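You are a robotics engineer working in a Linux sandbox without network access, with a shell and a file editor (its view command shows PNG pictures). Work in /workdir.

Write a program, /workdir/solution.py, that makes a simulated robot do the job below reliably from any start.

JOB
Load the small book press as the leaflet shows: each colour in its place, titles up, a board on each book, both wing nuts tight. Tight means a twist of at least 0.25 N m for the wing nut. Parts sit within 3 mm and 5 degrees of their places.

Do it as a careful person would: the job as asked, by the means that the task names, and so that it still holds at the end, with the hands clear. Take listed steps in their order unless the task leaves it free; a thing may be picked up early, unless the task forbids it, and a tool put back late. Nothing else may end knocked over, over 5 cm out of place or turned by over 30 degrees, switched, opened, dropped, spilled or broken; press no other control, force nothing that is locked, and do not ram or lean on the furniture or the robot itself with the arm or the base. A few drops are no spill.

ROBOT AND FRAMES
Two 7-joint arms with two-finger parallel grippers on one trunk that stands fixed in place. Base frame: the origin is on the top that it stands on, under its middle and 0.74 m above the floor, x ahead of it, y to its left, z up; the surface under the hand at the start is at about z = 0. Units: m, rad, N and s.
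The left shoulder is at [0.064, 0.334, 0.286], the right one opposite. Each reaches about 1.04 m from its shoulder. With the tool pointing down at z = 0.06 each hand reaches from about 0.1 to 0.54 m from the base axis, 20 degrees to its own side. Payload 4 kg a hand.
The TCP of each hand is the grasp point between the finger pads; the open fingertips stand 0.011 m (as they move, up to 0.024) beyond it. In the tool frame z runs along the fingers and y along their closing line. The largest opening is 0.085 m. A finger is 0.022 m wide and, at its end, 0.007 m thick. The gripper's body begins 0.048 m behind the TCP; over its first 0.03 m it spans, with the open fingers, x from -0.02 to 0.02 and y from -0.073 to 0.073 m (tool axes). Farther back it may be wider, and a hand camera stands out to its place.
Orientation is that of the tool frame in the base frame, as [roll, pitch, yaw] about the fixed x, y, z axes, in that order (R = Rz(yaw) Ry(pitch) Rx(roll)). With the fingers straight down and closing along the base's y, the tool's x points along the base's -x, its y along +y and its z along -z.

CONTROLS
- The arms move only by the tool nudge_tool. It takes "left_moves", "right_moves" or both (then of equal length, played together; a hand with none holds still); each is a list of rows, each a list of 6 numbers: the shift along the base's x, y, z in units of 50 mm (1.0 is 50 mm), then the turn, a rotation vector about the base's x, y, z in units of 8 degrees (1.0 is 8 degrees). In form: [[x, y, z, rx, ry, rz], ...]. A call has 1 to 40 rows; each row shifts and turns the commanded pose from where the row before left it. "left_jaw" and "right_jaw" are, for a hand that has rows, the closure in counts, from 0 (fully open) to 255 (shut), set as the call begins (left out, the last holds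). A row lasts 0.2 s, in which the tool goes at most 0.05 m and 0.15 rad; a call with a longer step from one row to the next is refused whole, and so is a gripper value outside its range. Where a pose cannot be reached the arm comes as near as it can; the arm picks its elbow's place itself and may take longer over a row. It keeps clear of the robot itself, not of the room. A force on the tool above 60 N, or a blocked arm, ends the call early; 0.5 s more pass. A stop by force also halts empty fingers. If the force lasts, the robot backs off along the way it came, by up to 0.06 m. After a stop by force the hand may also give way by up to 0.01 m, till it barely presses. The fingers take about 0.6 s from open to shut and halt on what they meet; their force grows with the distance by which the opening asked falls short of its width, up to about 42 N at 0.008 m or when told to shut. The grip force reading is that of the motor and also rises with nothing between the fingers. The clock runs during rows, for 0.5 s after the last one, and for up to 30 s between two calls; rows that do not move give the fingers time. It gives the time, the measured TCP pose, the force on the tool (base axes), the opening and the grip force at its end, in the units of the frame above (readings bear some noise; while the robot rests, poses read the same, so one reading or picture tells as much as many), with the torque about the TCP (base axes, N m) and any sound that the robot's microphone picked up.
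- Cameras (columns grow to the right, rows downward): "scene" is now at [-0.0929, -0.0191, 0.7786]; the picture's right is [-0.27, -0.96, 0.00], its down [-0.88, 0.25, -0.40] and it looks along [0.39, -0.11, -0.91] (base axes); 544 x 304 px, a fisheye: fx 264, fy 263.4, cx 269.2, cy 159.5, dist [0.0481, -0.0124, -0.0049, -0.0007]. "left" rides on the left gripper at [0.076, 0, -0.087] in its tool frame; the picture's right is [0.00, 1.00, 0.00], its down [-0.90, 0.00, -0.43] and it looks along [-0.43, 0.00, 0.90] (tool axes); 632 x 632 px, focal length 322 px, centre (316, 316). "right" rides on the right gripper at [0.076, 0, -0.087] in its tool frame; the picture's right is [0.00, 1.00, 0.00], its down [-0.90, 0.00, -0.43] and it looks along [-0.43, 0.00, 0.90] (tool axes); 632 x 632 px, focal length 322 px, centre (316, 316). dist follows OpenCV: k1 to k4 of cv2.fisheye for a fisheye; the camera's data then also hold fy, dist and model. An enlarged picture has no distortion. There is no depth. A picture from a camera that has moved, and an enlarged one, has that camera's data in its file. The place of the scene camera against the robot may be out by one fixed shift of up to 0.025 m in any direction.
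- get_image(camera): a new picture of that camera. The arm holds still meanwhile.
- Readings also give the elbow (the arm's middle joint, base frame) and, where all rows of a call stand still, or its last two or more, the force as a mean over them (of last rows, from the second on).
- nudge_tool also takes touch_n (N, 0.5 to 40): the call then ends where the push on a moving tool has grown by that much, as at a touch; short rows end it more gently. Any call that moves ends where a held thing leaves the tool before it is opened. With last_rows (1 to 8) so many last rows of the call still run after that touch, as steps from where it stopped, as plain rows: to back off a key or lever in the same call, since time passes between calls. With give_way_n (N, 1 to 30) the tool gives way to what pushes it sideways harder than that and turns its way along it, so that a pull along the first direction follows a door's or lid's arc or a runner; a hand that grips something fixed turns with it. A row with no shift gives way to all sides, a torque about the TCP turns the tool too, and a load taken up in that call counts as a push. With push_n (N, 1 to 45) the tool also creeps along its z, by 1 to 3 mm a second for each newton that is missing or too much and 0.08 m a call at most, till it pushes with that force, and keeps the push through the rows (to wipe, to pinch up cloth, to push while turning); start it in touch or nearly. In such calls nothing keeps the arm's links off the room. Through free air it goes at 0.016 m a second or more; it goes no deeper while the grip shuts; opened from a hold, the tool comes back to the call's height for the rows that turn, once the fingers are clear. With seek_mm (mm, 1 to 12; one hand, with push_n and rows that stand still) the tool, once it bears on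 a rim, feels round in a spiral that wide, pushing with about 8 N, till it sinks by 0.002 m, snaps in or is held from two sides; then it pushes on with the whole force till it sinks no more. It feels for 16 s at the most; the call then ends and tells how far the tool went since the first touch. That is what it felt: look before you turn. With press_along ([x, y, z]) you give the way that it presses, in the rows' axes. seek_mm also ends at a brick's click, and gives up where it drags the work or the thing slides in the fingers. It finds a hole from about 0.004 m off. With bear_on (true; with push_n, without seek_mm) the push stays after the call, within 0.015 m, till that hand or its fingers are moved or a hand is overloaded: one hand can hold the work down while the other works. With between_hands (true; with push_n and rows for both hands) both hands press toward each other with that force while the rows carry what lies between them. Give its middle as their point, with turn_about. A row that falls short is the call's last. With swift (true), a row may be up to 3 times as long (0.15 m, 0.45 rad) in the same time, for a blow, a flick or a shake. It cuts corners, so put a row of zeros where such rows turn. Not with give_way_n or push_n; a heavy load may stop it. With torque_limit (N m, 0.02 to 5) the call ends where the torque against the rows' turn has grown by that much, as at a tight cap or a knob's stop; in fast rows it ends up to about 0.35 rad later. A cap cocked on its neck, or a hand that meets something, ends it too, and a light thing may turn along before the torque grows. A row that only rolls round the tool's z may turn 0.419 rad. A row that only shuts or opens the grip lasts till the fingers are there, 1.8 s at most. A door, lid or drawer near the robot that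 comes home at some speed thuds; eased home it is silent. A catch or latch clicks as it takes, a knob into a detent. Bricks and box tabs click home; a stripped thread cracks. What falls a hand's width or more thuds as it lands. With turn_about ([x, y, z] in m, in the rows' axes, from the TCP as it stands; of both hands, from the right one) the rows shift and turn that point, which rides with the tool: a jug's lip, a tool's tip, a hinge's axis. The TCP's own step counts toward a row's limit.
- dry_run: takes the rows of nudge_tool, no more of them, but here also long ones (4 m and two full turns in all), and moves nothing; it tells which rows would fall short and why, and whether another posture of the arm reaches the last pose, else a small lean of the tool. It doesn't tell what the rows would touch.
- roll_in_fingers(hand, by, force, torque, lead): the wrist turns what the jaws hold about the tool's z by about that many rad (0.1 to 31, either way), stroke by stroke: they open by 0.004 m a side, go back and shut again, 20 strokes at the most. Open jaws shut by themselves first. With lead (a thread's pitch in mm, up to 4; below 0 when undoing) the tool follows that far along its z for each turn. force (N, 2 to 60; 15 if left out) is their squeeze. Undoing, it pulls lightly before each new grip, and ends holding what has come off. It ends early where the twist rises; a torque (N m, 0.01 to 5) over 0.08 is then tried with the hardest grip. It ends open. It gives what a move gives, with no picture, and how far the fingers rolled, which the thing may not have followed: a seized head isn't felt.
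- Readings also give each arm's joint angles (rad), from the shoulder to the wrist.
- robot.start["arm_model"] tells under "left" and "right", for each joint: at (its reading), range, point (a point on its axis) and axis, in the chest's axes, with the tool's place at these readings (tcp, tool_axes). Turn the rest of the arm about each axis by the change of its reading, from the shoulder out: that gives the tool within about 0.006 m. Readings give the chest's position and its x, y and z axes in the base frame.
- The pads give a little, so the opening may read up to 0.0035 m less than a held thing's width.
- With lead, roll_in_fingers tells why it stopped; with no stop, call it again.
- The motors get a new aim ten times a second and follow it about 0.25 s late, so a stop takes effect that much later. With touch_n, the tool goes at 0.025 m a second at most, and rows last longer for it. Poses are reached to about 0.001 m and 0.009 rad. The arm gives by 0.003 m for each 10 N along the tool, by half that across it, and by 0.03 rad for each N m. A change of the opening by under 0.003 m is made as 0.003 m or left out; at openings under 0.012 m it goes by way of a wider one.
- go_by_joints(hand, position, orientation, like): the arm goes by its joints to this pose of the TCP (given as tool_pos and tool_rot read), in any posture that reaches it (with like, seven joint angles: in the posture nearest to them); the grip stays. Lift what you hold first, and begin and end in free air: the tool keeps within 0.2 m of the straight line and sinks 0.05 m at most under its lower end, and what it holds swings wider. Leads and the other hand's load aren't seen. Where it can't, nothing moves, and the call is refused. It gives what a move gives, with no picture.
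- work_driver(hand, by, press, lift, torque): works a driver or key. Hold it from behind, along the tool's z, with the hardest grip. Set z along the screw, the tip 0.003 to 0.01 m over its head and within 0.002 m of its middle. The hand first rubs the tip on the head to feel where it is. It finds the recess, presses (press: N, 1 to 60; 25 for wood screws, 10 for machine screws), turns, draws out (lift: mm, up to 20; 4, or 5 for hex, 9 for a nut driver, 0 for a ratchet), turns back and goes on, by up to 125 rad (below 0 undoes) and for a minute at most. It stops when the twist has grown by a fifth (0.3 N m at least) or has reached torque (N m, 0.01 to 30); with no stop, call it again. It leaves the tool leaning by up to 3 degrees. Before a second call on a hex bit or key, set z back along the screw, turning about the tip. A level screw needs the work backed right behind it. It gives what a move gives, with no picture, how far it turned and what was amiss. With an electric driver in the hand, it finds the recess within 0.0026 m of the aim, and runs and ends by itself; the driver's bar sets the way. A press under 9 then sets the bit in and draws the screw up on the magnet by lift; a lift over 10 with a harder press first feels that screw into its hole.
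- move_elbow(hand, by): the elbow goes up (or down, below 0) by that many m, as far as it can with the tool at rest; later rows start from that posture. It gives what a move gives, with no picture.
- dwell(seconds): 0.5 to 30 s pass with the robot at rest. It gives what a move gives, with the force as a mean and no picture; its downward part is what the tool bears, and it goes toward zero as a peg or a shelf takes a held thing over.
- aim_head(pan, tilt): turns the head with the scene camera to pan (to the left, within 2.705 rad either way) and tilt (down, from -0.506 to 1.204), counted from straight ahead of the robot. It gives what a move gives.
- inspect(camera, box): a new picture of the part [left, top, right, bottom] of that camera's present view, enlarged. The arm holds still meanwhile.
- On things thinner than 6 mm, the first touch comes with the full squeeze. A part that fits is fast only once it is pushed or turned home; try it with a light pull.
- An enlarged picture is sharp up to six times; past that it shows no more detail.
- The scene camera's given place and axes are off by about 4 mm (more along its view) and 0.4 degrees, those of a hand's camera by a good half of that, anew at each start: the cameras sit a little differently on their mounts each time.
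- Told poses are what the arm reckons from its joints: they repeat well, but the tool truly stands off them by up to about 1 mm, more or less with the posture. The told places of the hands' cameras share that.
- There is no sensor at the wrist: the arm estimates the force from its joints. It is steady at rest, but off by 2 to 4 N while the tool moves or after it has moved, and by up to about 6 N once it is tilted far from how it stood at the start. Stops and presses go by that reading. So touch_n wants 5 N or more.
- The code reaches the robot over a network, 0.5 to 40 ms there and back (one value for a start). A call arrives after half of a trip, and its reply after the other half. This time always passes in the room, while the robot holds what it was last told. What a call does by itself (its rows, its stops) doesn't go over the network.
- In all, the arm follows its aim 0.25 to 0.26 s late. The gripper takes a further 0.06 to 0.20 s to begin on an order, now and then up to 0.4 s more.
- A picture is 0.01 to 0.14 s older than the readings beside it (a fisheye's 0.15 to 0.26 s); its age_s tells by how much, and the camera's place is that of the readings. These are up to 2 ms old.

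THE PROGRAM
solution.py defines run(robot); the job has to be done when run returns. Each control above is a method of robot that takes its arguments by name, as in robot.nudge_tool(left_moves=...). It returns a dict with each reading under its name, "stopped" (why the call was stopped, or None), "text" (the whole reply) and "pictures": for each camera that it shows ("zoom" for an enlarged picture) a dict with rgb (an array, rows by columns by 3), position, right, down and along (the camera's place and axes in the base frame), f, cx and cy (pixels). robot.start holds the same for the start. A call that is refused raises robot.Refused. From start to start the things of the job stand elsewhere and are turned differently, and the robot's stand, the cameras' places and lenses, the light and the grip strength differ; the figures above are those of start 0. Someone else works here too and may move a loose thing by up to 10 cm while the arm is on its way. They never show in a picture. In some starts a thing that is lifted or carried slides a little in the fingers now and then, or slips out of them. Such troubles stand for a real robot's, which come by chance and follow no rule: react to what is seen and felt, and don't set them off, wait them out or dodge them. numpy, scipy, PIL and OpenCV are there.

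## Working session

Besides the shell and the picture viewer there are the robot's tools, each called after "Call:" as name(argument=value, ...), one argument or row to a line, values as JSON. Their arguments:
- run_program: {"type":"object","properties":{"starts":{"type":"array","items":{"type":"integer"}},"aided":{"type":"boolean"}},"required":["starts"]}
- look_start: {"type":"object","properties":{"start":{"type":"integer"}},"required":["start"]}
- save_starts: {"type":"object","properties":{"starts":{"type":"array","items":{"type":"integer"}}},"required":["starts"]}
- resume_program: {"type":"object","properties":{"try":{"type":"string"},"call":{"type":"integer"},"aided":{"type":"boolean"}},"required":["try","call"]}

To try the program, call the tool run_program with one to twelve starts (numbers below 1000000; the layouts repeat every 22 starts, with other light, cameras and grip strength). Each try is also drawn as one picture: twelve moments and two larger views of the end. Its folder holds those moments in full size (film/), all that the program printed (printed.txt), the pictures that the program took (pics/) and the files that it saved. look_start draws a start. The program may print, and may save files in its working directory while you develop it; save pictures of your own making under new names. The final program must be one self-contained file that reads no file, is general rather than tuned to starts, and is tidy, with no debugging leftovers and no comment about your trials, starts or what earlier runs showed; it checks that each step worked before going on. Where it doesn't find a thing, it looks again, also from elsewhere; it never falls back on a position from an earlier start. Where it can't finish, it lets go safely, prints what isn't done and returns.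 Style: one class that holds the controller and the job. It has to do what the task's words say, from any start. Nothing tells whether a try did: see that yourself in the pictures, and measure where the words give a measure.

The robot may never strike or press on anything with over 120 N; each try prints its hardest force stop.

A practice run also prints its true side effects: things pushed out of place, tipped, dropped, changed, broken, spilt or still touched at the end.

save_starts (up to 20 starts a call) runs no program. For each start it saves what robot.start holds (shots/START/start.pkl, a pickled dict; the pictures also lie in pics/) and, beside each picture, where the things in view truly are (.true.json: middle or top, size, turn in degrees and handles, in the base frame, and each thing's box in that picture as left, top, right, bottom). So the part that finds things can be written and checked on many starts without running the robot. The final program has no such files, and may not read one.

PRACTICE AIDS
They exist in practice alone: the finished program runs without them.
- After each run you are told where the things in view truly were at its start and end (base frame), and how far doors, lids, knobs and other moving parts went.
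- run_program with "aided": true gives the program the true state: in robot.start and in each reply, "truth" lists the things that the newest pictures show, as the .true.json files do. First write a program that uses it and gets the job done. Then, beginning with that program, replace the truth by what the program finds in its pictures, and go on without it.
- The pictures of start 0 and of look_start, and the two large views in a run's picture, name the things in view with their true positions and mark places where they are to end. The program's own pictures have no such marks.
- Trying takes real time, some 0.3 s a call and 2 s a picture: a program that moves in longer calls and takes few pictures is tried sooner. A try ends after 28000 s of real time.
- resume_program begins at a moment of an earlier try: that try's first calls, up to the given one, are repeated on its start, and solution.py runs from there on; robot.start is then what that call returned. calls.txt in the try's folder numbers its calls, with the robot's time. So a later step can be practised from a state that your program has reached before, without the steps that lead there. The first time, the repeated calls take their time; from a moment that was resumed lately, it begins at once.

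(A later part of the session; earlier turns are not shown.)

```bash
cd /workdir && ls runs | tail -15 && wc -l src/*.py && cat build.sh && cat dev/hook.py
```

```text
055_start87
056_start87
057_start87
058_start100
058_start101
058_start102
058_start103
058_start104
058_start105
058_start106
058_start107
058_start96
058_start97
058_start98
058_start99
   69 src/a_geom.py
   69 src/b_const.py
  143 src/c_fit.py
  465 src/d_find.py
  160 src/d_grip.py
  878 src/e_job.py
 1784 total
#!/bin/bash
cd /workdir
cat src/*.py > solution.py
if [ "$1" != final ]; then cat dev/hook.py >> solution.py; fi
python3 -m py_compile solution.py && echo built


# ================= development hooks (not part of the final program)
import sys as _sys, pickle as _pickle, traceback as _tb, time as _time
_LOG = []; _N = [0]; _FITS = []
class _Spy:
    def __init__(s, robot):
        s._r = robot; s.start = robot.start; s.Refused = robot.Refused
    def __getattr__(s, name):
        f = getattr(s._r, name)
        def call(**a):
            _N[0] += 1
            try:
                r = f(**a)
            except Exception as e:
                _LOG.append((_N[0], name, a, repr(e))); raise
            keep = {k: v for k, v in r.items() if k != 'pictures'}
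            keep['pictures'] = {k: {**v, 'rgb': None} for k, v in (r.get('pictures') or {}).items()}
            _LOG.append((_N[0], name, a, keep))
            if r.get('stopped') and 'as much as was asked' not in str(r['stopped']) and 'left the tool' not in r['stopped'] and 'torque grew' not in r['stopped']: print('  stopped: %s' % r['stopped'][8:90])
            return r
        return call
_fit0 = fit
def fit(views, pose, model, freedom, reach=4 * MM, mount_freedom=None):
    r = _fit0(views, pose, model, freedom, reach, mount_freedom)
    if len(views) == 1:
        v = views[0]; e = find_edges(v, r.pose, model, 0.7 * MM)
        if e is not None:
            _FITS.append(dict(n=_N[0], start=pose, pose=r.pose, support=r.support, camera=v.camera, f=v.f, centre=v.centre, cast=v.cast,
                              clear=np.packbits(v.clear), uv=pixels(v, carry(inv(v.camera) @ r.pose, e.points)).astype(np.float32),
                              miss=misses(v, r.pose, e)[0].astype(np.float32), weight=e.weight.astype(np.float32), model=model.__qualname__))
    return r
_SNAP = {}
def _snap(method):
    f = getattr(PressLoader, method)
    def g(self, *a, **k):
        _SNAP[_N[0]] = _pickle.dumps({x: y for x, y in vars(self).items() if x not in ('robot', 'state', 'lens')} | {'lens': {h: {**v, 'rgb': [0] * 632} for h, v in self.lens.items()}})
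        _SNAP['at', _N[0]] = method
        return f(self, *a, **k)
    setattr(PressLoader, method, g)
for _m in ('load', 'recover', 'close'): _snap(_m)
_HUNTS = []; _hunt0 = PressLoader.hunt
def _hunt(self, name, point):
    _HUNTS.append([_N[0], name, point, _pickle.dumps({x: y for x, y in vars(self).items() if x not in ('robot', 'state', 'lens')})])
    _hunt0(self, name, point); _HUNTS[-1].append(_N[0])
PressLoader.hunt = _hunt
_NOTES = []
def _wrap(method, say):
    f = getattr(PressLoader, method)
    def g(self, *a, **k):
        t = _time.process_time()
        r = f(self, *a, **k)
        say(self, a, r, _time.process_time() - t)
        return r
    setattr(PressLoader, method, g)
_wrap('pull_tight', lambda s, a, r, t: _NOTES.append('T%.2f' % r))
_wrap('see_nut', lambda s, a, r, t: _NOTES.append('g%.1f@%.0f' % (1e3 * (r[2, 3] - (s.press[a[0]] @ a[1][1])[2, 3]), yaw_of(r) / DEG % 180)))
_wrap('hunt', lambda s, a, r, t: print('hunt', a[0], np.round(a[1][:2], 3), '%.0fs' % t, [(np.round(p.pose[:3, 3], 3).tolist(), round(tilt_of(p.pose) / DEG), round(float(getattr(p, 'support', 0)), 2)) for p in s.loose if p.name == a[0]][-1:]))
_wrap('survey', lambda s, a, r, t: print('survey %.0fs' % t, len(s.loose), 'least merit %.2f' % min([getattr(p, 'merit', 1) for p in s.loose] + [1])))
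_wrap('see_clutter', lambda s, a, r, t: print('clutter', len(s.clutter)))
_wrap('rearrange', lambda s, a, r, t: print('rearrange', a[0].name, r))
_measure0 = measure
def measure(views, name, pose, freedom, reach=4 * MM):
    r = _measure0(views, name, pose, freedom, reach)
    if _sys._getframe(1).f_code.co_name == 'stray':
        _l = _sys._getframe(1).f_locals; e = inv(_l['press'] @ _l['place']) @ r.pose
        _REVIEWS.append((_N[0], name, len(views), _l['press'], _l['place'], r.pose, r.support))
        if _l['above'] or np.hypot(*e[:2, 3]) > 0.0013 or r.support < (0.65 if name == 'collar' else 0.8) or angle_of(e) > 1.5 * DEG: _NOTES.append('%s %.1f,%.1f/%.1f/%.2f' % (name[:3], e[0, 3] * 1e3, e[1, 3] * 1e3, angle_of(e) / DEG, r.support))
    if _sys._getframe(2).f_code.co_name == 'confirm': _MERITS.append((round(float(r.support), 2), name[:3], _N[0]))
    return r
_MERITS = []; _REVIEWS = []; _TRUTH = []
def _truth(tag):
    def say(s, a, r, t):
        if 'truth' in s.robot.start:
            _TRUTH.append((_N[0], tag, s.loaded[-1][0] if s.loaded else '', s.robot.get_image(camera='scene')['truth']))
    return say
for _m in ('review', 'thread', 'press_home', 'turn_nut', 'pull_tight'): _wrap(_m, _truth(_m))
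_print0 = print
def print(*a, **k):
    _print0('[%d]' % _N[0], *[x[:75] + x[75:][-12:] if isinstance(x, str) else x for x in a], **k)
_run0 = run
def run(robot):
    t = _time.process_time()
    try:
        _run0(_Spy(robot))
    except Exception:
        _print0(_tb.format_exc()[-1500:])
    _print0(' | '.join(_NOTES), 'least confirms', [m for m in sorted(_MERITS) if 0.4 < m[0] < 0.75][:3])
    _print0('calls', _N[0], 'cpu %.0f' % (_time.process_time() - t))
    _pickle.dump(dict(log=_LOG, snap=_SNAP, fits=_FITS, hunts=_HUNTS, reviews=_REVIEWS, truth=_TRUTH, start={k: v for k, v in robot.start.items() if k != 'pictures'},
                      lens={k: {**v, 'rgb': None} for k, v in (robot.start.get('pictures') or {}).items()}), open('log.pkl', 'wb'))
```

```bash
cd /workdir && cat src/e_job.py
```

```text
# ---------------------------------------------------------------- the job

class Failed(Exception):
    """A step that did not work; the text says what was wrong."""


def errand_of(hand, name, opening=0.0, width=0.0):
    """What a hand is in the middle of; origin is where it took the part that it holds."""
    return SimpleNamespace(hand=hand, name=name, opening=opening, width=width, origin=None)


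def camera_of(picture):
    pose = frame(*picture["position"])
    axes = np.array([picture["right"], picture["down"], picture["along"]])
    pose[:3, :3] = Rotation.from_matrix(axes.T).as_matrix()
    return pose


def in_units(rows):
    """Rows given in m and rad, as the robot takes them."""
    return (np.array(rows) / np.repeat([0.05, 8 * DEG], 3)).tolist()


def without(items, item):
    return [each for each in items if each is not item]


def other_than(hand):
    return next(each for each in HANDS if each != hand)


class PressLoader:
    """Drives both arms and their cameras through the leaflet's steps."""

    def __init__(self, robot):
        self.robot, self.state = robot, robot.start
        self.lens = robot.start["pictures"]
        self.aim = {hand: self.tool(hand) for hand in HANDS}  # the commanded poses
        self.mount = {hand: inv(self.tool(hand)) @ camera_of(self.lens[hand]) for hand in HANDS}
        self.mend = {hand: np.eye(4) for hand in HANDS}  # how each camera truly sits on its mount
        self.cast = {hand: np.zeros(2, np.float32) for hand in HANDS}
        self.press = {}  # its pose as each arm reckons it
        self.area = None  # the corners of the rectangle in which the press and the parts were found
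        self.spots = []  # where a part may be put down, and the room there: the first places and the trays' middles
        self.loose = []  # the parts that have been seen lying about
        self.last_hunt = np.zeros(2)  # where a lost part was last looked for
        self.missed = []  # those that a close look did not bear out
        self.blocked = []  # the grips at which a finger met something
        self.clutter = np.zeros((0, 3))  # points of other things that have been seen to stand near the trays
        self.todo, self.loaded = list(places()), []
        self.tries = Counter()
        self.errand = None  # what a hand is in the middle of
        self.tight = False  # both nuts have been felt to be so
        self.square = False  # the boards under the beam have been seen in their places
        self.ended = False

    # ------------------------------------------------------------ readings and moves

    def tool(self, hand):
        pose = frame(*self.state[f"{hand}_tool_pos"])
        pose[:3, :3] = Rotation.from_euler("xyz", self.state[f"{hand}_tool_rot"]).as_matrix()
        return pose

    def width(self, hand):
        return self.state[f"{hand}_grip_width"]

    def holds(self, hand, width):
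        return width - 4.5 * MM < self.width(hand) < width + 2 * MM

    def roll(self, hand):
        """The wrist's roll, counted on past half a turn."""
        joint = -HANDS[hand] * self.state[f"{hand}_joint angles"][6]
        return joint + wrap(wrist_roll(hand, self.tool(hand)) - joint)

    def winding(self, hand):
        """How far the shoulder has turned away from where the arm points, as it does bit by bit."""
        return abs(HANDS[hand] * self.state[f"{hand}_joint angles"][0] + bearing(hand, self.tool(hand)))

    def torque(self, hand, rolls=()):
        """The torque about the upright: the present reading, or the mean of those after small rolls."""
        readings = []
        for roll in rolls:
            self.nudge(hand, [[0, 0, 0, 0, 0, roll]])
            readings.append(self.torque(hand))
        return np.mean(readings) if readings else self.state[f"{hand}_wrist_torque"][2]

    def nudge(self, hand, rows, opening=None, **options):
        """Plays rows given in m and rad; tells whether they ran to their end."""
        if opening is not None:
            options[f"{hand}_jaw"] = int(np.clip(round((1 - opening / OPEN) * 255), 0, 255))
        for first in range(0, len(rows), 40):
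            batch = np.array(rows[first:first + 40], float)
            self.state = self.robot.nudge_tool(**{f"{hand}_moves": in_units(batch)}, **options)
            if self.state["stopped"]:
                self.aim[hand] = self.tool(hand)
                return False
            for row in batch:
                self.aim[hand] = screw(self.aim[hand][:3, 3] + row[:3], row[3:]) @ screw([0, 0, 0], rotvec(self.aim[hand]))
        return True

    def rows_to(self, hand, goals, stride, swing=0.12):
        """Rows along straight lines through the goals; the wrist turns the way that its range allows."""
        rows, start = [], self.aim[hand]
        heading = self.roll(hand) + bearing(hand, start)
        for goal in goals:
            turn = wrist_roll(hand, goal) + bearing(hand, goal) - heading
            first, last = lean_and_yaw(start), lean_and_yaw(goal)
            last[2] = first[2] + turn + wrap(last[2] - first[2] - turn)
            shift = goal[:3, 3] - start[:3, 3]
            n = int(max(np.linalg.norm(shift) / stride, np.linalg.norm(last - first) / swing)) + 1
            poses = [screw([0, 0, 0], [x, y, 0]) @ frame(yaw=yaw) for x, y, yaw in np.linspace(first, last, n + 1)]
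            rows += [np.r_[shift / n, rotvec(b @ inv(a))] for a, b in zip(poses, poses[1:])] + [np.zeros(6)]
            start, heading = goal, heading + turn
        return rows

    def move(self, hand, *goals, opening=None, stride=0.03):
        """Moves through free air."""
        self.nudge(hand, self.rows_to(hand, goals, stride), opening)
        self.aim[hand] = self.tool(hand)
        error = inv(goals[-1]) @ self.tool(hand)
        if self.state["stopped"] or np.linalg.norm(error[:3, 3]) > 6 * MM or angle_of(error) > 0.06:
            raise Failed(f"the {hand} hand did not get to its aim ({self.state['stopped'] or 'out of reach'})")

    def lower(self, hand, goal, stride=1 * MM, force=7):
        """Goes down to the goal or to a touch; tells how far above the goal it ended."""
        self.nudge(hand, self.rows_to(hand, [goal], stride), touch_n=force)
        return self.tool(hand)[2, 3] - goal[2, 3]

    def descend(self, hand, goal):
        """Goes over the goal and feels its way down to it."""
        self.move(hand, raised(goal, self.aim[hand][2, 3] - goal[2, 3]))
        if self.lower(hand, goal, 5 * MM, 10) > 3 * MM or self.state["stopped"]:
            raise Failed(f"the {hand} hand was stopped on its way down")

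    def travel(self, hand, goal, opening=None):
        """Goes straight up, over everything, and straight down to the goal."""
        up, over = overhead(self.aim[hand]), overhead(goal)
        self.move(hand, up, over, opening=opening)
        if over[2, 3] > goal[2, 3] + 1 * MM:
            self.descend(hand, goal)

    def reaches(self, hand, *goals):
        """Whether the arm could travel to the goals, one after the other."""
        stops = [overhead(self.aim[hand])] + [pose for goal in goals for pose in (overhead(goal), goal, overhead(goal))]
        rows = [row for row in self.rows_to(hand, stops, 0.25, 0.8) if row.any()]
        try:
            reply = self.robot.dry_run(**{f"{hand}_moves": in_units(rows)})
        except self.robot.Refused:
            return False
        return not any("fall short" in key for key in reply)

    def settle(self, hand, goal, points, within):
        """Corrects the pose until points of the tool's frame are within a distance of their aims."""
        for _ in range(5):
            if np.linalg.norm((carry(self.tool(hand), points) - carry(goal, points))[:, :2], axis=1).max() < within:
                return
            self.aim[hand] = self.tool(hand)
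            self.move(hand, goal)

    def spin(self, hand, angle, step, **options):
        """Rolls the tool about its own axis, clockwise as seen from above."""
        n = int(np.ceil(abs(angle) / step))
        row = np.r_[np.zeros(3), self.aim[hand][:3, 2] * angle / n]
        return self.nudge(hand, [row] * n + [np.zeros(6)], **options)

    def jaws(self, hand, opening):
        self.nudge(hand, np.zeros((3, 6)), opening)

    def release(self, hand, opening):
        """Opens the fingers and draws the hand straight up."""
        self.jaws(hand, opening)
        self.move(hand, raised(self.aim[hand], min(LOOK_HEIGHT, max(0, 0.2 - self.aim[hand][2, 3]))), stride=0.02)

    def berth(self, hand):
        """Where a hand waits: on its own side of the press, over its tray."""
        return frame(0.35, self.press[hand][1, 3] + 0.33 * HANDS[hand], 0.25) @ DOWN

    def park(self, hand):
        """Takes a hand to its berth and unwinds the arm there."""
        goal = self.berth(hand)
        if np.linalg.norm(self.tool(hand) - goal) > 0.05:
            self.travel(hand, goal, OPEN)
        if self.winding(hand) > 0.4:
            heading = HANDS[hand] * bearing(hand, goal)
            with suppress(self.robot.Refused):
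                self.state = self.robot.go_by_joints(hand=hand, position=goal[:3, 3].tolist(), orientation=[np.pi, 0, 0],
                                                     like=[-heading, 0.1, 0, 1.95, 0, 1.1, heading])
                self.aim[hand] = self.tool(hand)

    def make_room(self, hand):
        """Readies a hand for work: the other one is out of the way, and its own arm not wound up."""
        self.park(other_than(hand))
        if self.winding(hand) > 1:
            self.park(hand)

    # ------------------------------------------------------------ seeing

    def look(self, hand, points=None):
        """A picture from a hand's camera, enlarged to show the points if there are any."""
        if points is None:
            picture = self.robot.get_image(camera=hand)["pictures"][hand]
        else:
            lens, side = self.lens[hand], len(self.lens[hand]["rgb"])
            seen = carry(inv(self.tool(hand) @ self.mount[hand] @ self.mend[hand]), points)
            uv = np.clip([lens["cx"], lens["cy"]] + lens["f"] * seen[:, :2] / np.maximum(seen[:, 2:], 0.01), 0, side)
            half = int(np.clip(np.ptp(uv, axis=0).max() / 2 + 12, side / 12 + 1, side / 2))
            u, v = np.clip((uv.min(0) + uv.max(0)) / 2, half, side - half).astype(int).tolist()
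            picture = self.robot.inspect(camera=hand, box=[u - half, v - half, u + half, v + half])["pictures"]["zoom"]
        view = SimpleNamespace(image=picture["rgb"].astype(np.float32), camera=camera_of(picture) @ self.mend[hand],
                               f=picture["f"], centre=np.array([picture["cx"], picture["cy"]]) - 0.5,
                               clear=np.ones(picture["rgb"].shape[:2], bool), blurred={}, cast=self.cast[hand])
        for box in hand_corners(round(self.width(hand), 3))[:-2]:
            hide(view, carry(self.tool(hand), box))
        return view

    def look_at(self, hand, name, pose):
        return self.look(hand, box_of(pose, size_of(name) + [0.02, 0.02, 0]))

    def orbit(self, hand, point, points, rolls=(-2.1, 0, 2.1), aside=0.096):
        """Pictures of the points from several sides, with the camera so far aside from over a point."""
        self.make_room(hand)
        views = []
        for roll in rolls:
            over = pointing_down(hand, [*point[:2], CARRY_HEIGHT], roll)
            self.travel(hand, pointing_down(hand, carry(over, [aside - self.mount[hand][0, 3], 0, 0]), roll), OPEN)
            views.append(self.look(hand, points))
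        return views

    def fit_press(self, views, pose, reach=4 * MM):
        return fit(views, pose, press_model(self.loaded), [0.008, 0.008, 0.0007, 0.002, 0.002, 0.06], reach)

    def see_press(self, hand, views):
        """The press's pose as the pictures show it."""
        found = self.fit_press(views, self.press[hand])
        if found.support < SURE:
            raise Failed("the press is not where it was")
        if apart(found.pose @ frame(POST_X), self.press[hand] @ frame(POST_X)) > 1.5 * MM:
            change = level(found.pose) @ inv(self.press[hand])
            self.press = {each: change @ self.press[each] for each in HANDS}
        return found.pose

    def find_press(self):
        """Looks over the table from several places until the press shows."""
        for hand, y in (("left", 0.05), ("right", -0.15), ("left", 0.3), ("right", -0.4)):
            other = other_than(hand)
            self.travel(other, frame(0.33, np.clip(y + 0.45 * HANDS[other], -0.55, 0.55), 0.31) @ DOWN, OPEN)
            self.travel(hand, frame(0.33, y, 0.31) @ DOWN, OPEN)
            view = self.look(hand)
            for score, pose in search(view, press_stencil(not self.loaded), 0.0, [0.35, y], [0.2, 0.3], 3):
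                found = self.fit_press([view], pose, 6 * MM)
                if score > (0.15 if self.loaded else 0.35) and found.support > 0.6:
                    self.press = {each: frame(*found.pose[:2, 3], 0, yaw_of(found.pose)) for each in HANDS}
                    return
        raise Failed("the press is nowhere to be seen")

    def calibrate(self, hand):
        """Finds how the camera sits on the hand, and its colour cast, from the press's paper patches."""
        press = self.press[hand]
        patches = np.vstack([corners(*PATCH * 0.6, BASE[2], x=side * STACK_X) for side in (-1, 1)])
        views = self.orbit(hand, press[:2, 3], carry(press, patches), (-2.1, -0.7, 0.7, 2.1))
        found = fit(views, press, patches_model, [0.01, 0.01, 0.001, 0.002, 0.002, 0.1], 6 * MM,
                    mount_freedom=[0.002] * 3 + [0.003] * 3)
        if found.support < 0.6:
            raise Failed("the press is not where it was seen")
        self.mend[hand] = self.mend[hand] @ found.mend
        self.press[hand] = level(found.pose)
        paper = grid(np.array([-55, -42, -30, 30, 42, 55]) * MM, np.array([-25, -10, 5]) * MM, BASE[2])
        tints = np.vstack([tint(view, colours_at(view, found.pose, paper)[0]) for view in views])
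        self.cast[hand] = (self.cast[hand] + np.median(tints, 0) - PAPER_TINT).astype(np.float32)

    # ------------------------------------------------------------ keeping track of the loose parts

    def missing(self, name):
        return sum(each == name for each, _ in self.todo) - sum(part.name == name for part in self.loose)

    def beyond(self, points):
        """How far points lie outside the area of the work."""
        return np.abs(np.clip(points[..., :2], *self.area) - points[..., :2]).max(-1)

    def believable(self, part):
        """Whether a part could lie there: near the work, not in the press's load, and not where one
        has been looked for in vain before."""
        middle, press = middle_of(part.name, part.pose), self.press["left"]
        load = [SimpleNamespace(name=name, pose=press @ place) for name, place in self.loaded]
        return ((self.area is None or self.beyond(middle) < 0.12)
                and gaps(press, BASE, middle[None])[0] > 0 and not any(overlap(part, each) for each in load)
< truncated lines 289-582 >
...      top = raised(place, POST_TOP - place[2, 3])
        for _ in range(3):
            press, held = self.sight_post(hand, name, held, top)
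            goal = press @ top @ inv(held)
            self.move(hand, raised(goal, 8 * MM))
            holes = carry(held, [[side * POST_X * (name == "beam"), 0, 0] for side in (-1, 1)])
            self.settle(hand, raised(goal, 3 * MM), holes, 0.4 * MM)
            if self.lower(hand, raised(goal, -5.5 * MM)) < 2 * MM:
                break
        else:
            raise Failed(f"the {name} does not go over the post")
        if name == "nut":
            depth = 11 * MM - self.lower(hand, raised(goal, -11 * MM), force=6)
            return raised(press @ top, -depth)
        goal = press @ place @ inv(held)
        self.lower(hand, raised(goal, 3 * MM), 3 * MM, 10)
        if self.lower(hand, raised(goal, -2 * MM)) > 8 * MM or not self.holds(hand, self.errand.width):
            raise Failed(f"the {name} did not come down to its place")
        return press @ place

    def press_home(self, hand):
        """Presses the beam onto both stacks with shut fingers, since it may hang tilted on the posts."""
        name, place = self.loaded[-1]
        top, heading = self.press[hand] @ place @ frame(z=size_of(name)[2]), yaw_of(self.aim[hand])
        self.jaws(hand, 0)
        for side in (-1, 1):
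            goal = frame(*carry(top, [side * 55 * MM, 0, fingertip(0)]), heading) @ DOWN
            self.move(hand, raised(goal, 0.04))
            self.lower(hand, raised(goal, 12 * MM), 5 * MM)
            high = self.lower(hand, raised(goal, -2.5 * MM), force=25) - 2.5 * MM
            self.move(hand, raised(goal, 0.04))
            if high > 3 * MM:
                self.todo.insert(0, self.loaded.pop())
                self.loose.append(SimpleNamespace(name=name, pose=self.press[hand] @ place))
                raise Failed("the beam does not lie on both stacks")
        self.travel(hand, overhead(self.aim[hand]), self.errand.opening)

    def stray(self, hand, entry, tolerance):
        """Measures a loaded part from straight above, where the layers under it do not show, and in
        doubt from the sides as well. Tells what is seen of it unless it lies in its place."""
        name, place = entry
        freedom = [0.005, 0.005, 0.001, 0.005, 0.005, 0.1]
        above = [(size_of(each), over) for each, over in self.loaded if each == "beam" and over[2, 3] > place[2, 3]]
        views, least = [], SURE if name == "collar" else CERTAIN
        for manner in ({"rolls": [wrist_roll(hand, self.aim[hand])], "aside": 0}, {}):
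            more = self.orbit(hand, (self.press[hand] @ place)[:2, 3], box_of(self.press[hand], BASE), **manner)
            press = self.see_press(hand, more)
            for view, (size, over) in product(more, above):
                hide(view, box_of(press @ over, size + 2 * MM))
            views += [past_fence(view, press) for view in more]
            starts = shifts_of(press @ place, (3, 4)) if above else shifts_of(press @ place)
            part = measure(views, name, best_fit(views, name, starts, freedom, 3 * MM).pose, freedom, 1 * MM)
            part.place = press @ place
            error = inv(part.place) @ part.pose
            if part.support > least and np.hypot(*error[:2, 3]) < tolerance and angle_of(error) < 3 * DEG:
                return None
            if above and part.support > FULL:
                break
        return part

    def review(self, hand, entry):
        """If a loaded part does not lie in its place, it is to be done again."""
        tolerance = min(1.3 + 0.3 * self.tries[len(self.loaded) - 1], 2.5) if kind_of(entry[0]) in SLABS else 4
        if part := self.stray(hand, entry, tolerance * MM):
            self.loaded, self.todo = without(self.loaded, entry), [entry] + self.todo
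            if part.support > CERTAIN:
                self.loose.append(part)
            else:
                self.hunt(part.name, part.pose[:2, 3])

    def load(self, name, place):
        """Takes a part to its place, or else does what has to be done before it can be."""
        parts = self.locate(name)
        plans = (self.plan(hand, part, [(self.press[hand] @ place @ turned(name, *turn), 0) for turn in ALIKE[kind_of(name)]], True)
                 for part in parts for hand in self.hands_for(part.pose[:2, 3]))
        plan = next(filter(None, plans), None)
        if plan is None:
            self.make_way(parts[0])
            return
        if (held := self.take(plan)) is None:
            return
        hand, placed = plan.hand, inv(self.press[plan.hand]) @ plan.goal
        if kind_of(name) in SLABS:
            self.stack(hand, name, held, placed)
        else:
            pose = self.thread(hand, name, held, placed)
        self.errand.origin = None
        self.loaded.append(self.todo.pop(0))
        if name == "nut":
            self.turn_nut(hand, pose, 3.5 * THREAD_PITCH)
        else:
            self.release(hand, plan.grip.width + 8 * MM)
            if name == "beam":
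                self.press_home(hand)
            self.review(hand, self.loaded[-1])
        self.errand = None

    # ------------------------------------------------------------ the wing nuts

    def see_nut(self, hand, entry):
        """The pose of a nut on its post. Its height shows in where the post's tip stands in its bore."""
        self.make_room(hand)
        seat = self.press[hand] @ entry[1]
        self.travel(hand, pointing_down(hand, [*seat[:2, 3], CARRY_HEIGHT + 0.01], 0.7), PAST_WINGS)
        view = self.look(hand, box_of(seat, np.array([0.052, 0.052, 0.03])))
        nut = nut_on_post(view, seat)
        if nut is None:
            self.loaded, self.todo = without(self.loaded, entry), [entry]
            raise Failed("a wing nut is not on its post")
        return nut

    def reach_nut(self, hand, nut):
        """Brings the open fingers down to both sides of a nut's hub."""
        self.errand = errand_of(hand, None, PAST_WINGS)
        self.jaws(hand, PAST_WINGS)
        grip = min((nut @ frame(z=TIP_RISE["nut"] + fingertip(2 * HUB_RADIUS), yaw=yaw) @ DOWN for yaw in (0, np.pi)),
                   key=lambda grip: abs(wrist_roll(hand, grip) - 0.8))
        self.descend(hand, grip)
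        self.settle(hand, grip, np.zeros((1, 3)), 0.4 * MM)

    def grip_nut(self, hand):
        self.jaws(hand, 0)
        if not self.holds(hand, 2 * HUB_RADIUS):
            raise Failed("the wing nut is not in the fingers")

    def turn_nut(self, hand, nut, sink):
        """Turns a nut by its hub, stroke by stroke, until it has sunk so far (or risen, below 0) or resists."""
        self.reach_nut(hand, nut)
        sense, angle, free = np.sign(sink), abs(sink) / THREAD_PITCH * 2 * np.pi, True
        while angle > 0.05 and free:
            if sense * self.roll(hand) < -1.2:
                self.spin(hand, -sense * np.pi, 0.4)
            self.grip_nut(hand)
            stroke_angle = min(angle, sense * self.roll(hand) + np.pi / 2)
            self.nudge(hand, [[0, 0, -sense * THREAD_PITCH * stroke_angle / (2 * np.pi), 0, 0, 0]])
            free = self.spin(hand, sense * stroke_angle, 0.2, torque_limit=TWIST_AIM if sense > 0 else 3 * TWIST_AIM)
            self.jaws(hand, PAST_WINGS)
            angle -= stroke_angle
        self.move(hand, overhead(self.aim[hand]), stride=0.02)

    def pull_tight(self, hand, nut):
        """Turns a nut in short steps until it resists hard, and tells the twist that it then holds.
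        The fingers may slip round the hub until they bear on the wings."""
        self.reach_nut(hand, nut)
        idle = self.torque(hand, [0.03, -0.03] * 3)  # the reading is off anew after each move
        self.grip_nut(hand)
        angle = 0.0
        while (twist := self.torque(hand) - idle) < TWIST_AIM and angle < 1.8:
            step = 0.06 if twist < TWIST_AIM / 2 else 0.03
            self.spin(hand, step, step)
            angle += step
        twist = self.torque(hand, [0] * 3) - idle
        self.jaws(hand, PAST_WINGS)
        self.move(hand, overhead(self.aim[hand]), stride=0.02)
        return twist

    def tighten(self, hand):
        """Tightens the nuts by turns so that the beam stays level. They first go down briskly until they
        resist, since a board may wander while the beam bears on it but lightly."""
        tight_in_a_row = 0
        for visit, aim in enumerate(NUT_GAPS + [0] * 16):
            entry = self.loaded[visit % 2 - 2]
            nut = self.see_nut(hand, entry)
            gap = nut[2, 3] - (self.press[hand] @ entry[1])[2, 3]
            if visit < len(NUT_GAPS) or gap > 1.5 * MM:
                self.turn_nut(hand, nut, max(gap - aim, 0))
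                tight_in_a_row = 0
            else:
                tight_in_a_row = tight_in_a_row + 1 if self.pull_tight(hand, nut) > TWIST_TIGHT else 0
            if tight_in_a_row == 3:
                self.tight, self.errand = True, None
                return
        raise Failed("the wing nuts do not come tight")

    def set_right(self, hand, board):
        """Takes a board by its ends, astride the eased beam, lifts it off its book and lays it in its place."""
        length = SIZE["board"][1]
        grip = min((frame(z=TIP_RISE["board"] + fingertip(length), yaw=yaw) @ DOWN for yaw in (0, np.pi)),
                   key=lambda grip: strain(hand, board.place @ grip))
        take, goal = level(board.pose) @ grip, level(board.place) @ grip
        take[2, 3] = goal[2, 3]
        points = corners(*SIZE["board"][:2] / 2, 0)
        self.errand = errand_of(hand, None, OPEN)
        self.travel(hand, take, OPEN)
        self.settle(hand, take, points, 0.6 * MM)
        self.jaws(hand, length - 10 * MM)
        if not self.holds(hand, length):
            raise Failed("the board is not in the fingers")
        self.move(hand, raised(take, 1 * MM), raised(goal, 1 * MM), stride=1 * MM)
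        self.settle(hand, raised(goal, 1 * MM), points, 0.6 * MM)
        self.lower(hand, goal)
        self.release(hand, OPEN)
        self.errand = None

    def close(self):
        """Tightens the nuts and checks the boards under the beam. If one has wandered, the nuts are eased for it."""
        nuts, boards = self.loaded[-2:], [entry for entry in self.loaded if entry[0] == "board"][-2:]
        hand = min(HANDS, key=lambda hand: max(abs(np.linalg.norm(from_shoulder(hand, self.press[hand] @ place @ DOWN)) - 0.45)
                                               for _, place in nuts))
        if not self.tight:
            self.tighten(hand)
        strays = [board for entry in boards if (board := self.stray(hand, entry, 2.5 * MM))]
        self.square = not strays
        self.ended = self.tries["easing"] == 3 or not any(board.support > CERTAIN for board in strays)
        if self.ended:
            return
        print("Setback: a board under the beam is out of its place.")
        self.tight = False
        self.tries["easing"] += 1
        for entry in nuts:
            self.turn_nut(hand, self.see_nut(hand, entry), -2 * THREAD_PITCH)
        for entry in boards * 2:
            if (board := self.stray(hand, entry, 1.3 * MM)) and board.support > CERTAIN:
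                self.set_right(hand, board)

    # ------------------------------------------------------------ the whole job

    def prepare(self):
        self.find_press()
        for hand in HANDS:
            self.calibrate(hand)
        self.survey(dict(self.todo))
        grouped = [part.pose for part in self.loose if sum(apart(part.pose, each.pose) < 0.13 for each in self.loose) > 1]
        points = np.array(grouped + [self.berth(hand) for hand in HANDS])[:, :2, 3]
        self.area = points.min(0), points.max(0)
        self.loose = list(filter(self.believable, self.loose))
        self.spots = [(part.pose, size_of(part.name)) for part in self.loose]
        for hand in HANDS:
            if tray := [box_of(*spot) for spot in self.spots if self.hands_for(spot[0][:2, 3])[0] == hand]:
                low, high = np.min(tray, (0, 1)), np.max(tray, (0, 1))
                self.spots.append((frame(*(low + high)[:2] / 2, TRAY_FLOOR), high - low + 0.03))

    def let_go(self):
        """Puts back what a hand still holds, and draws the hand up; tells where a part may be now."""
        hand, origin = self.errand.hand, self.errand.origin
        if origin is not None and self.holds(hand, self.errand.width):
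            self.put_down(hand, origin)
        self.release(hand, self.errand.opening)
        return carry(self.tool(hand), [0, 0, 0.03])

    def recover(self):
        """After a setback or a rearranging: lets go, looks where the part has got to, and checks the press and its load."""
        point = self.let_go()
        errand, self.errand = self.errand, None
        if errand.name and self.missing(errand.name) > 0:
            self.hunt(errand.name, point)
        press = self.press[errand.hand]
        views = self.orbit(errand.hand, press[:2, 3], box_of(press, np.r_[BASE[:2], POST_TOP]))
        try:
            self.see_press(errand.hand, views)
        except Failed:
            self.find_press()
        for entry in [entry for entry in self.loaded[-3:] if self.uppermost(entry)]:
            self.review(errand.hand, entry)

    def uppermost(self, entry):
        name, place = entry
        return (kind_of(name) in SLABS and not self.covered(name, self.press["left"] @ place)
                and not any(over[2, 3] > place[2, 3] and over[0, 3] * place[0, 3] >= 0 for _, over in self.loaded))

    def work(self):
        while not self.ended:
            step = len(self.loaded) if self.spots else "start"
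            self.tries[step] += 1
            try:
                if self.errand:
                    self.recover()
                elif not self.spots:
                    self.prepare()
                elif self.todo:
                    self.load(*self.todo[0])
                else:
                    self.close()
            except (Failed, self.robot.Refused) as failure:
                print(f"Setback: {failure}.")
                self.tries[step] += 4 * (self.errand is None)
            self.ended |= self.tries[step] > 24

    def run(self):
        self.work()
        try:
            if self.errand:
                self.let_go()
            for hand in self.press:
                self.park(hand)
        except (Failed, self.robot.Refused) as failure:
            print(f"The hands are not parked: {failure}.")
        if self.square:
            print("The press is loaded and both wing nuts are tight.")
        elif self.tight:
            print("Not done: the wing nuts are tight, but the boards under the beam were not seen in their places.")
        else:
            print("Not done: " + "".join(f"load the {name}, " for name, _ in self.todo) + "tighten the wing nuts.")


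def run(robot):
    PressLoader(robot).run()
```

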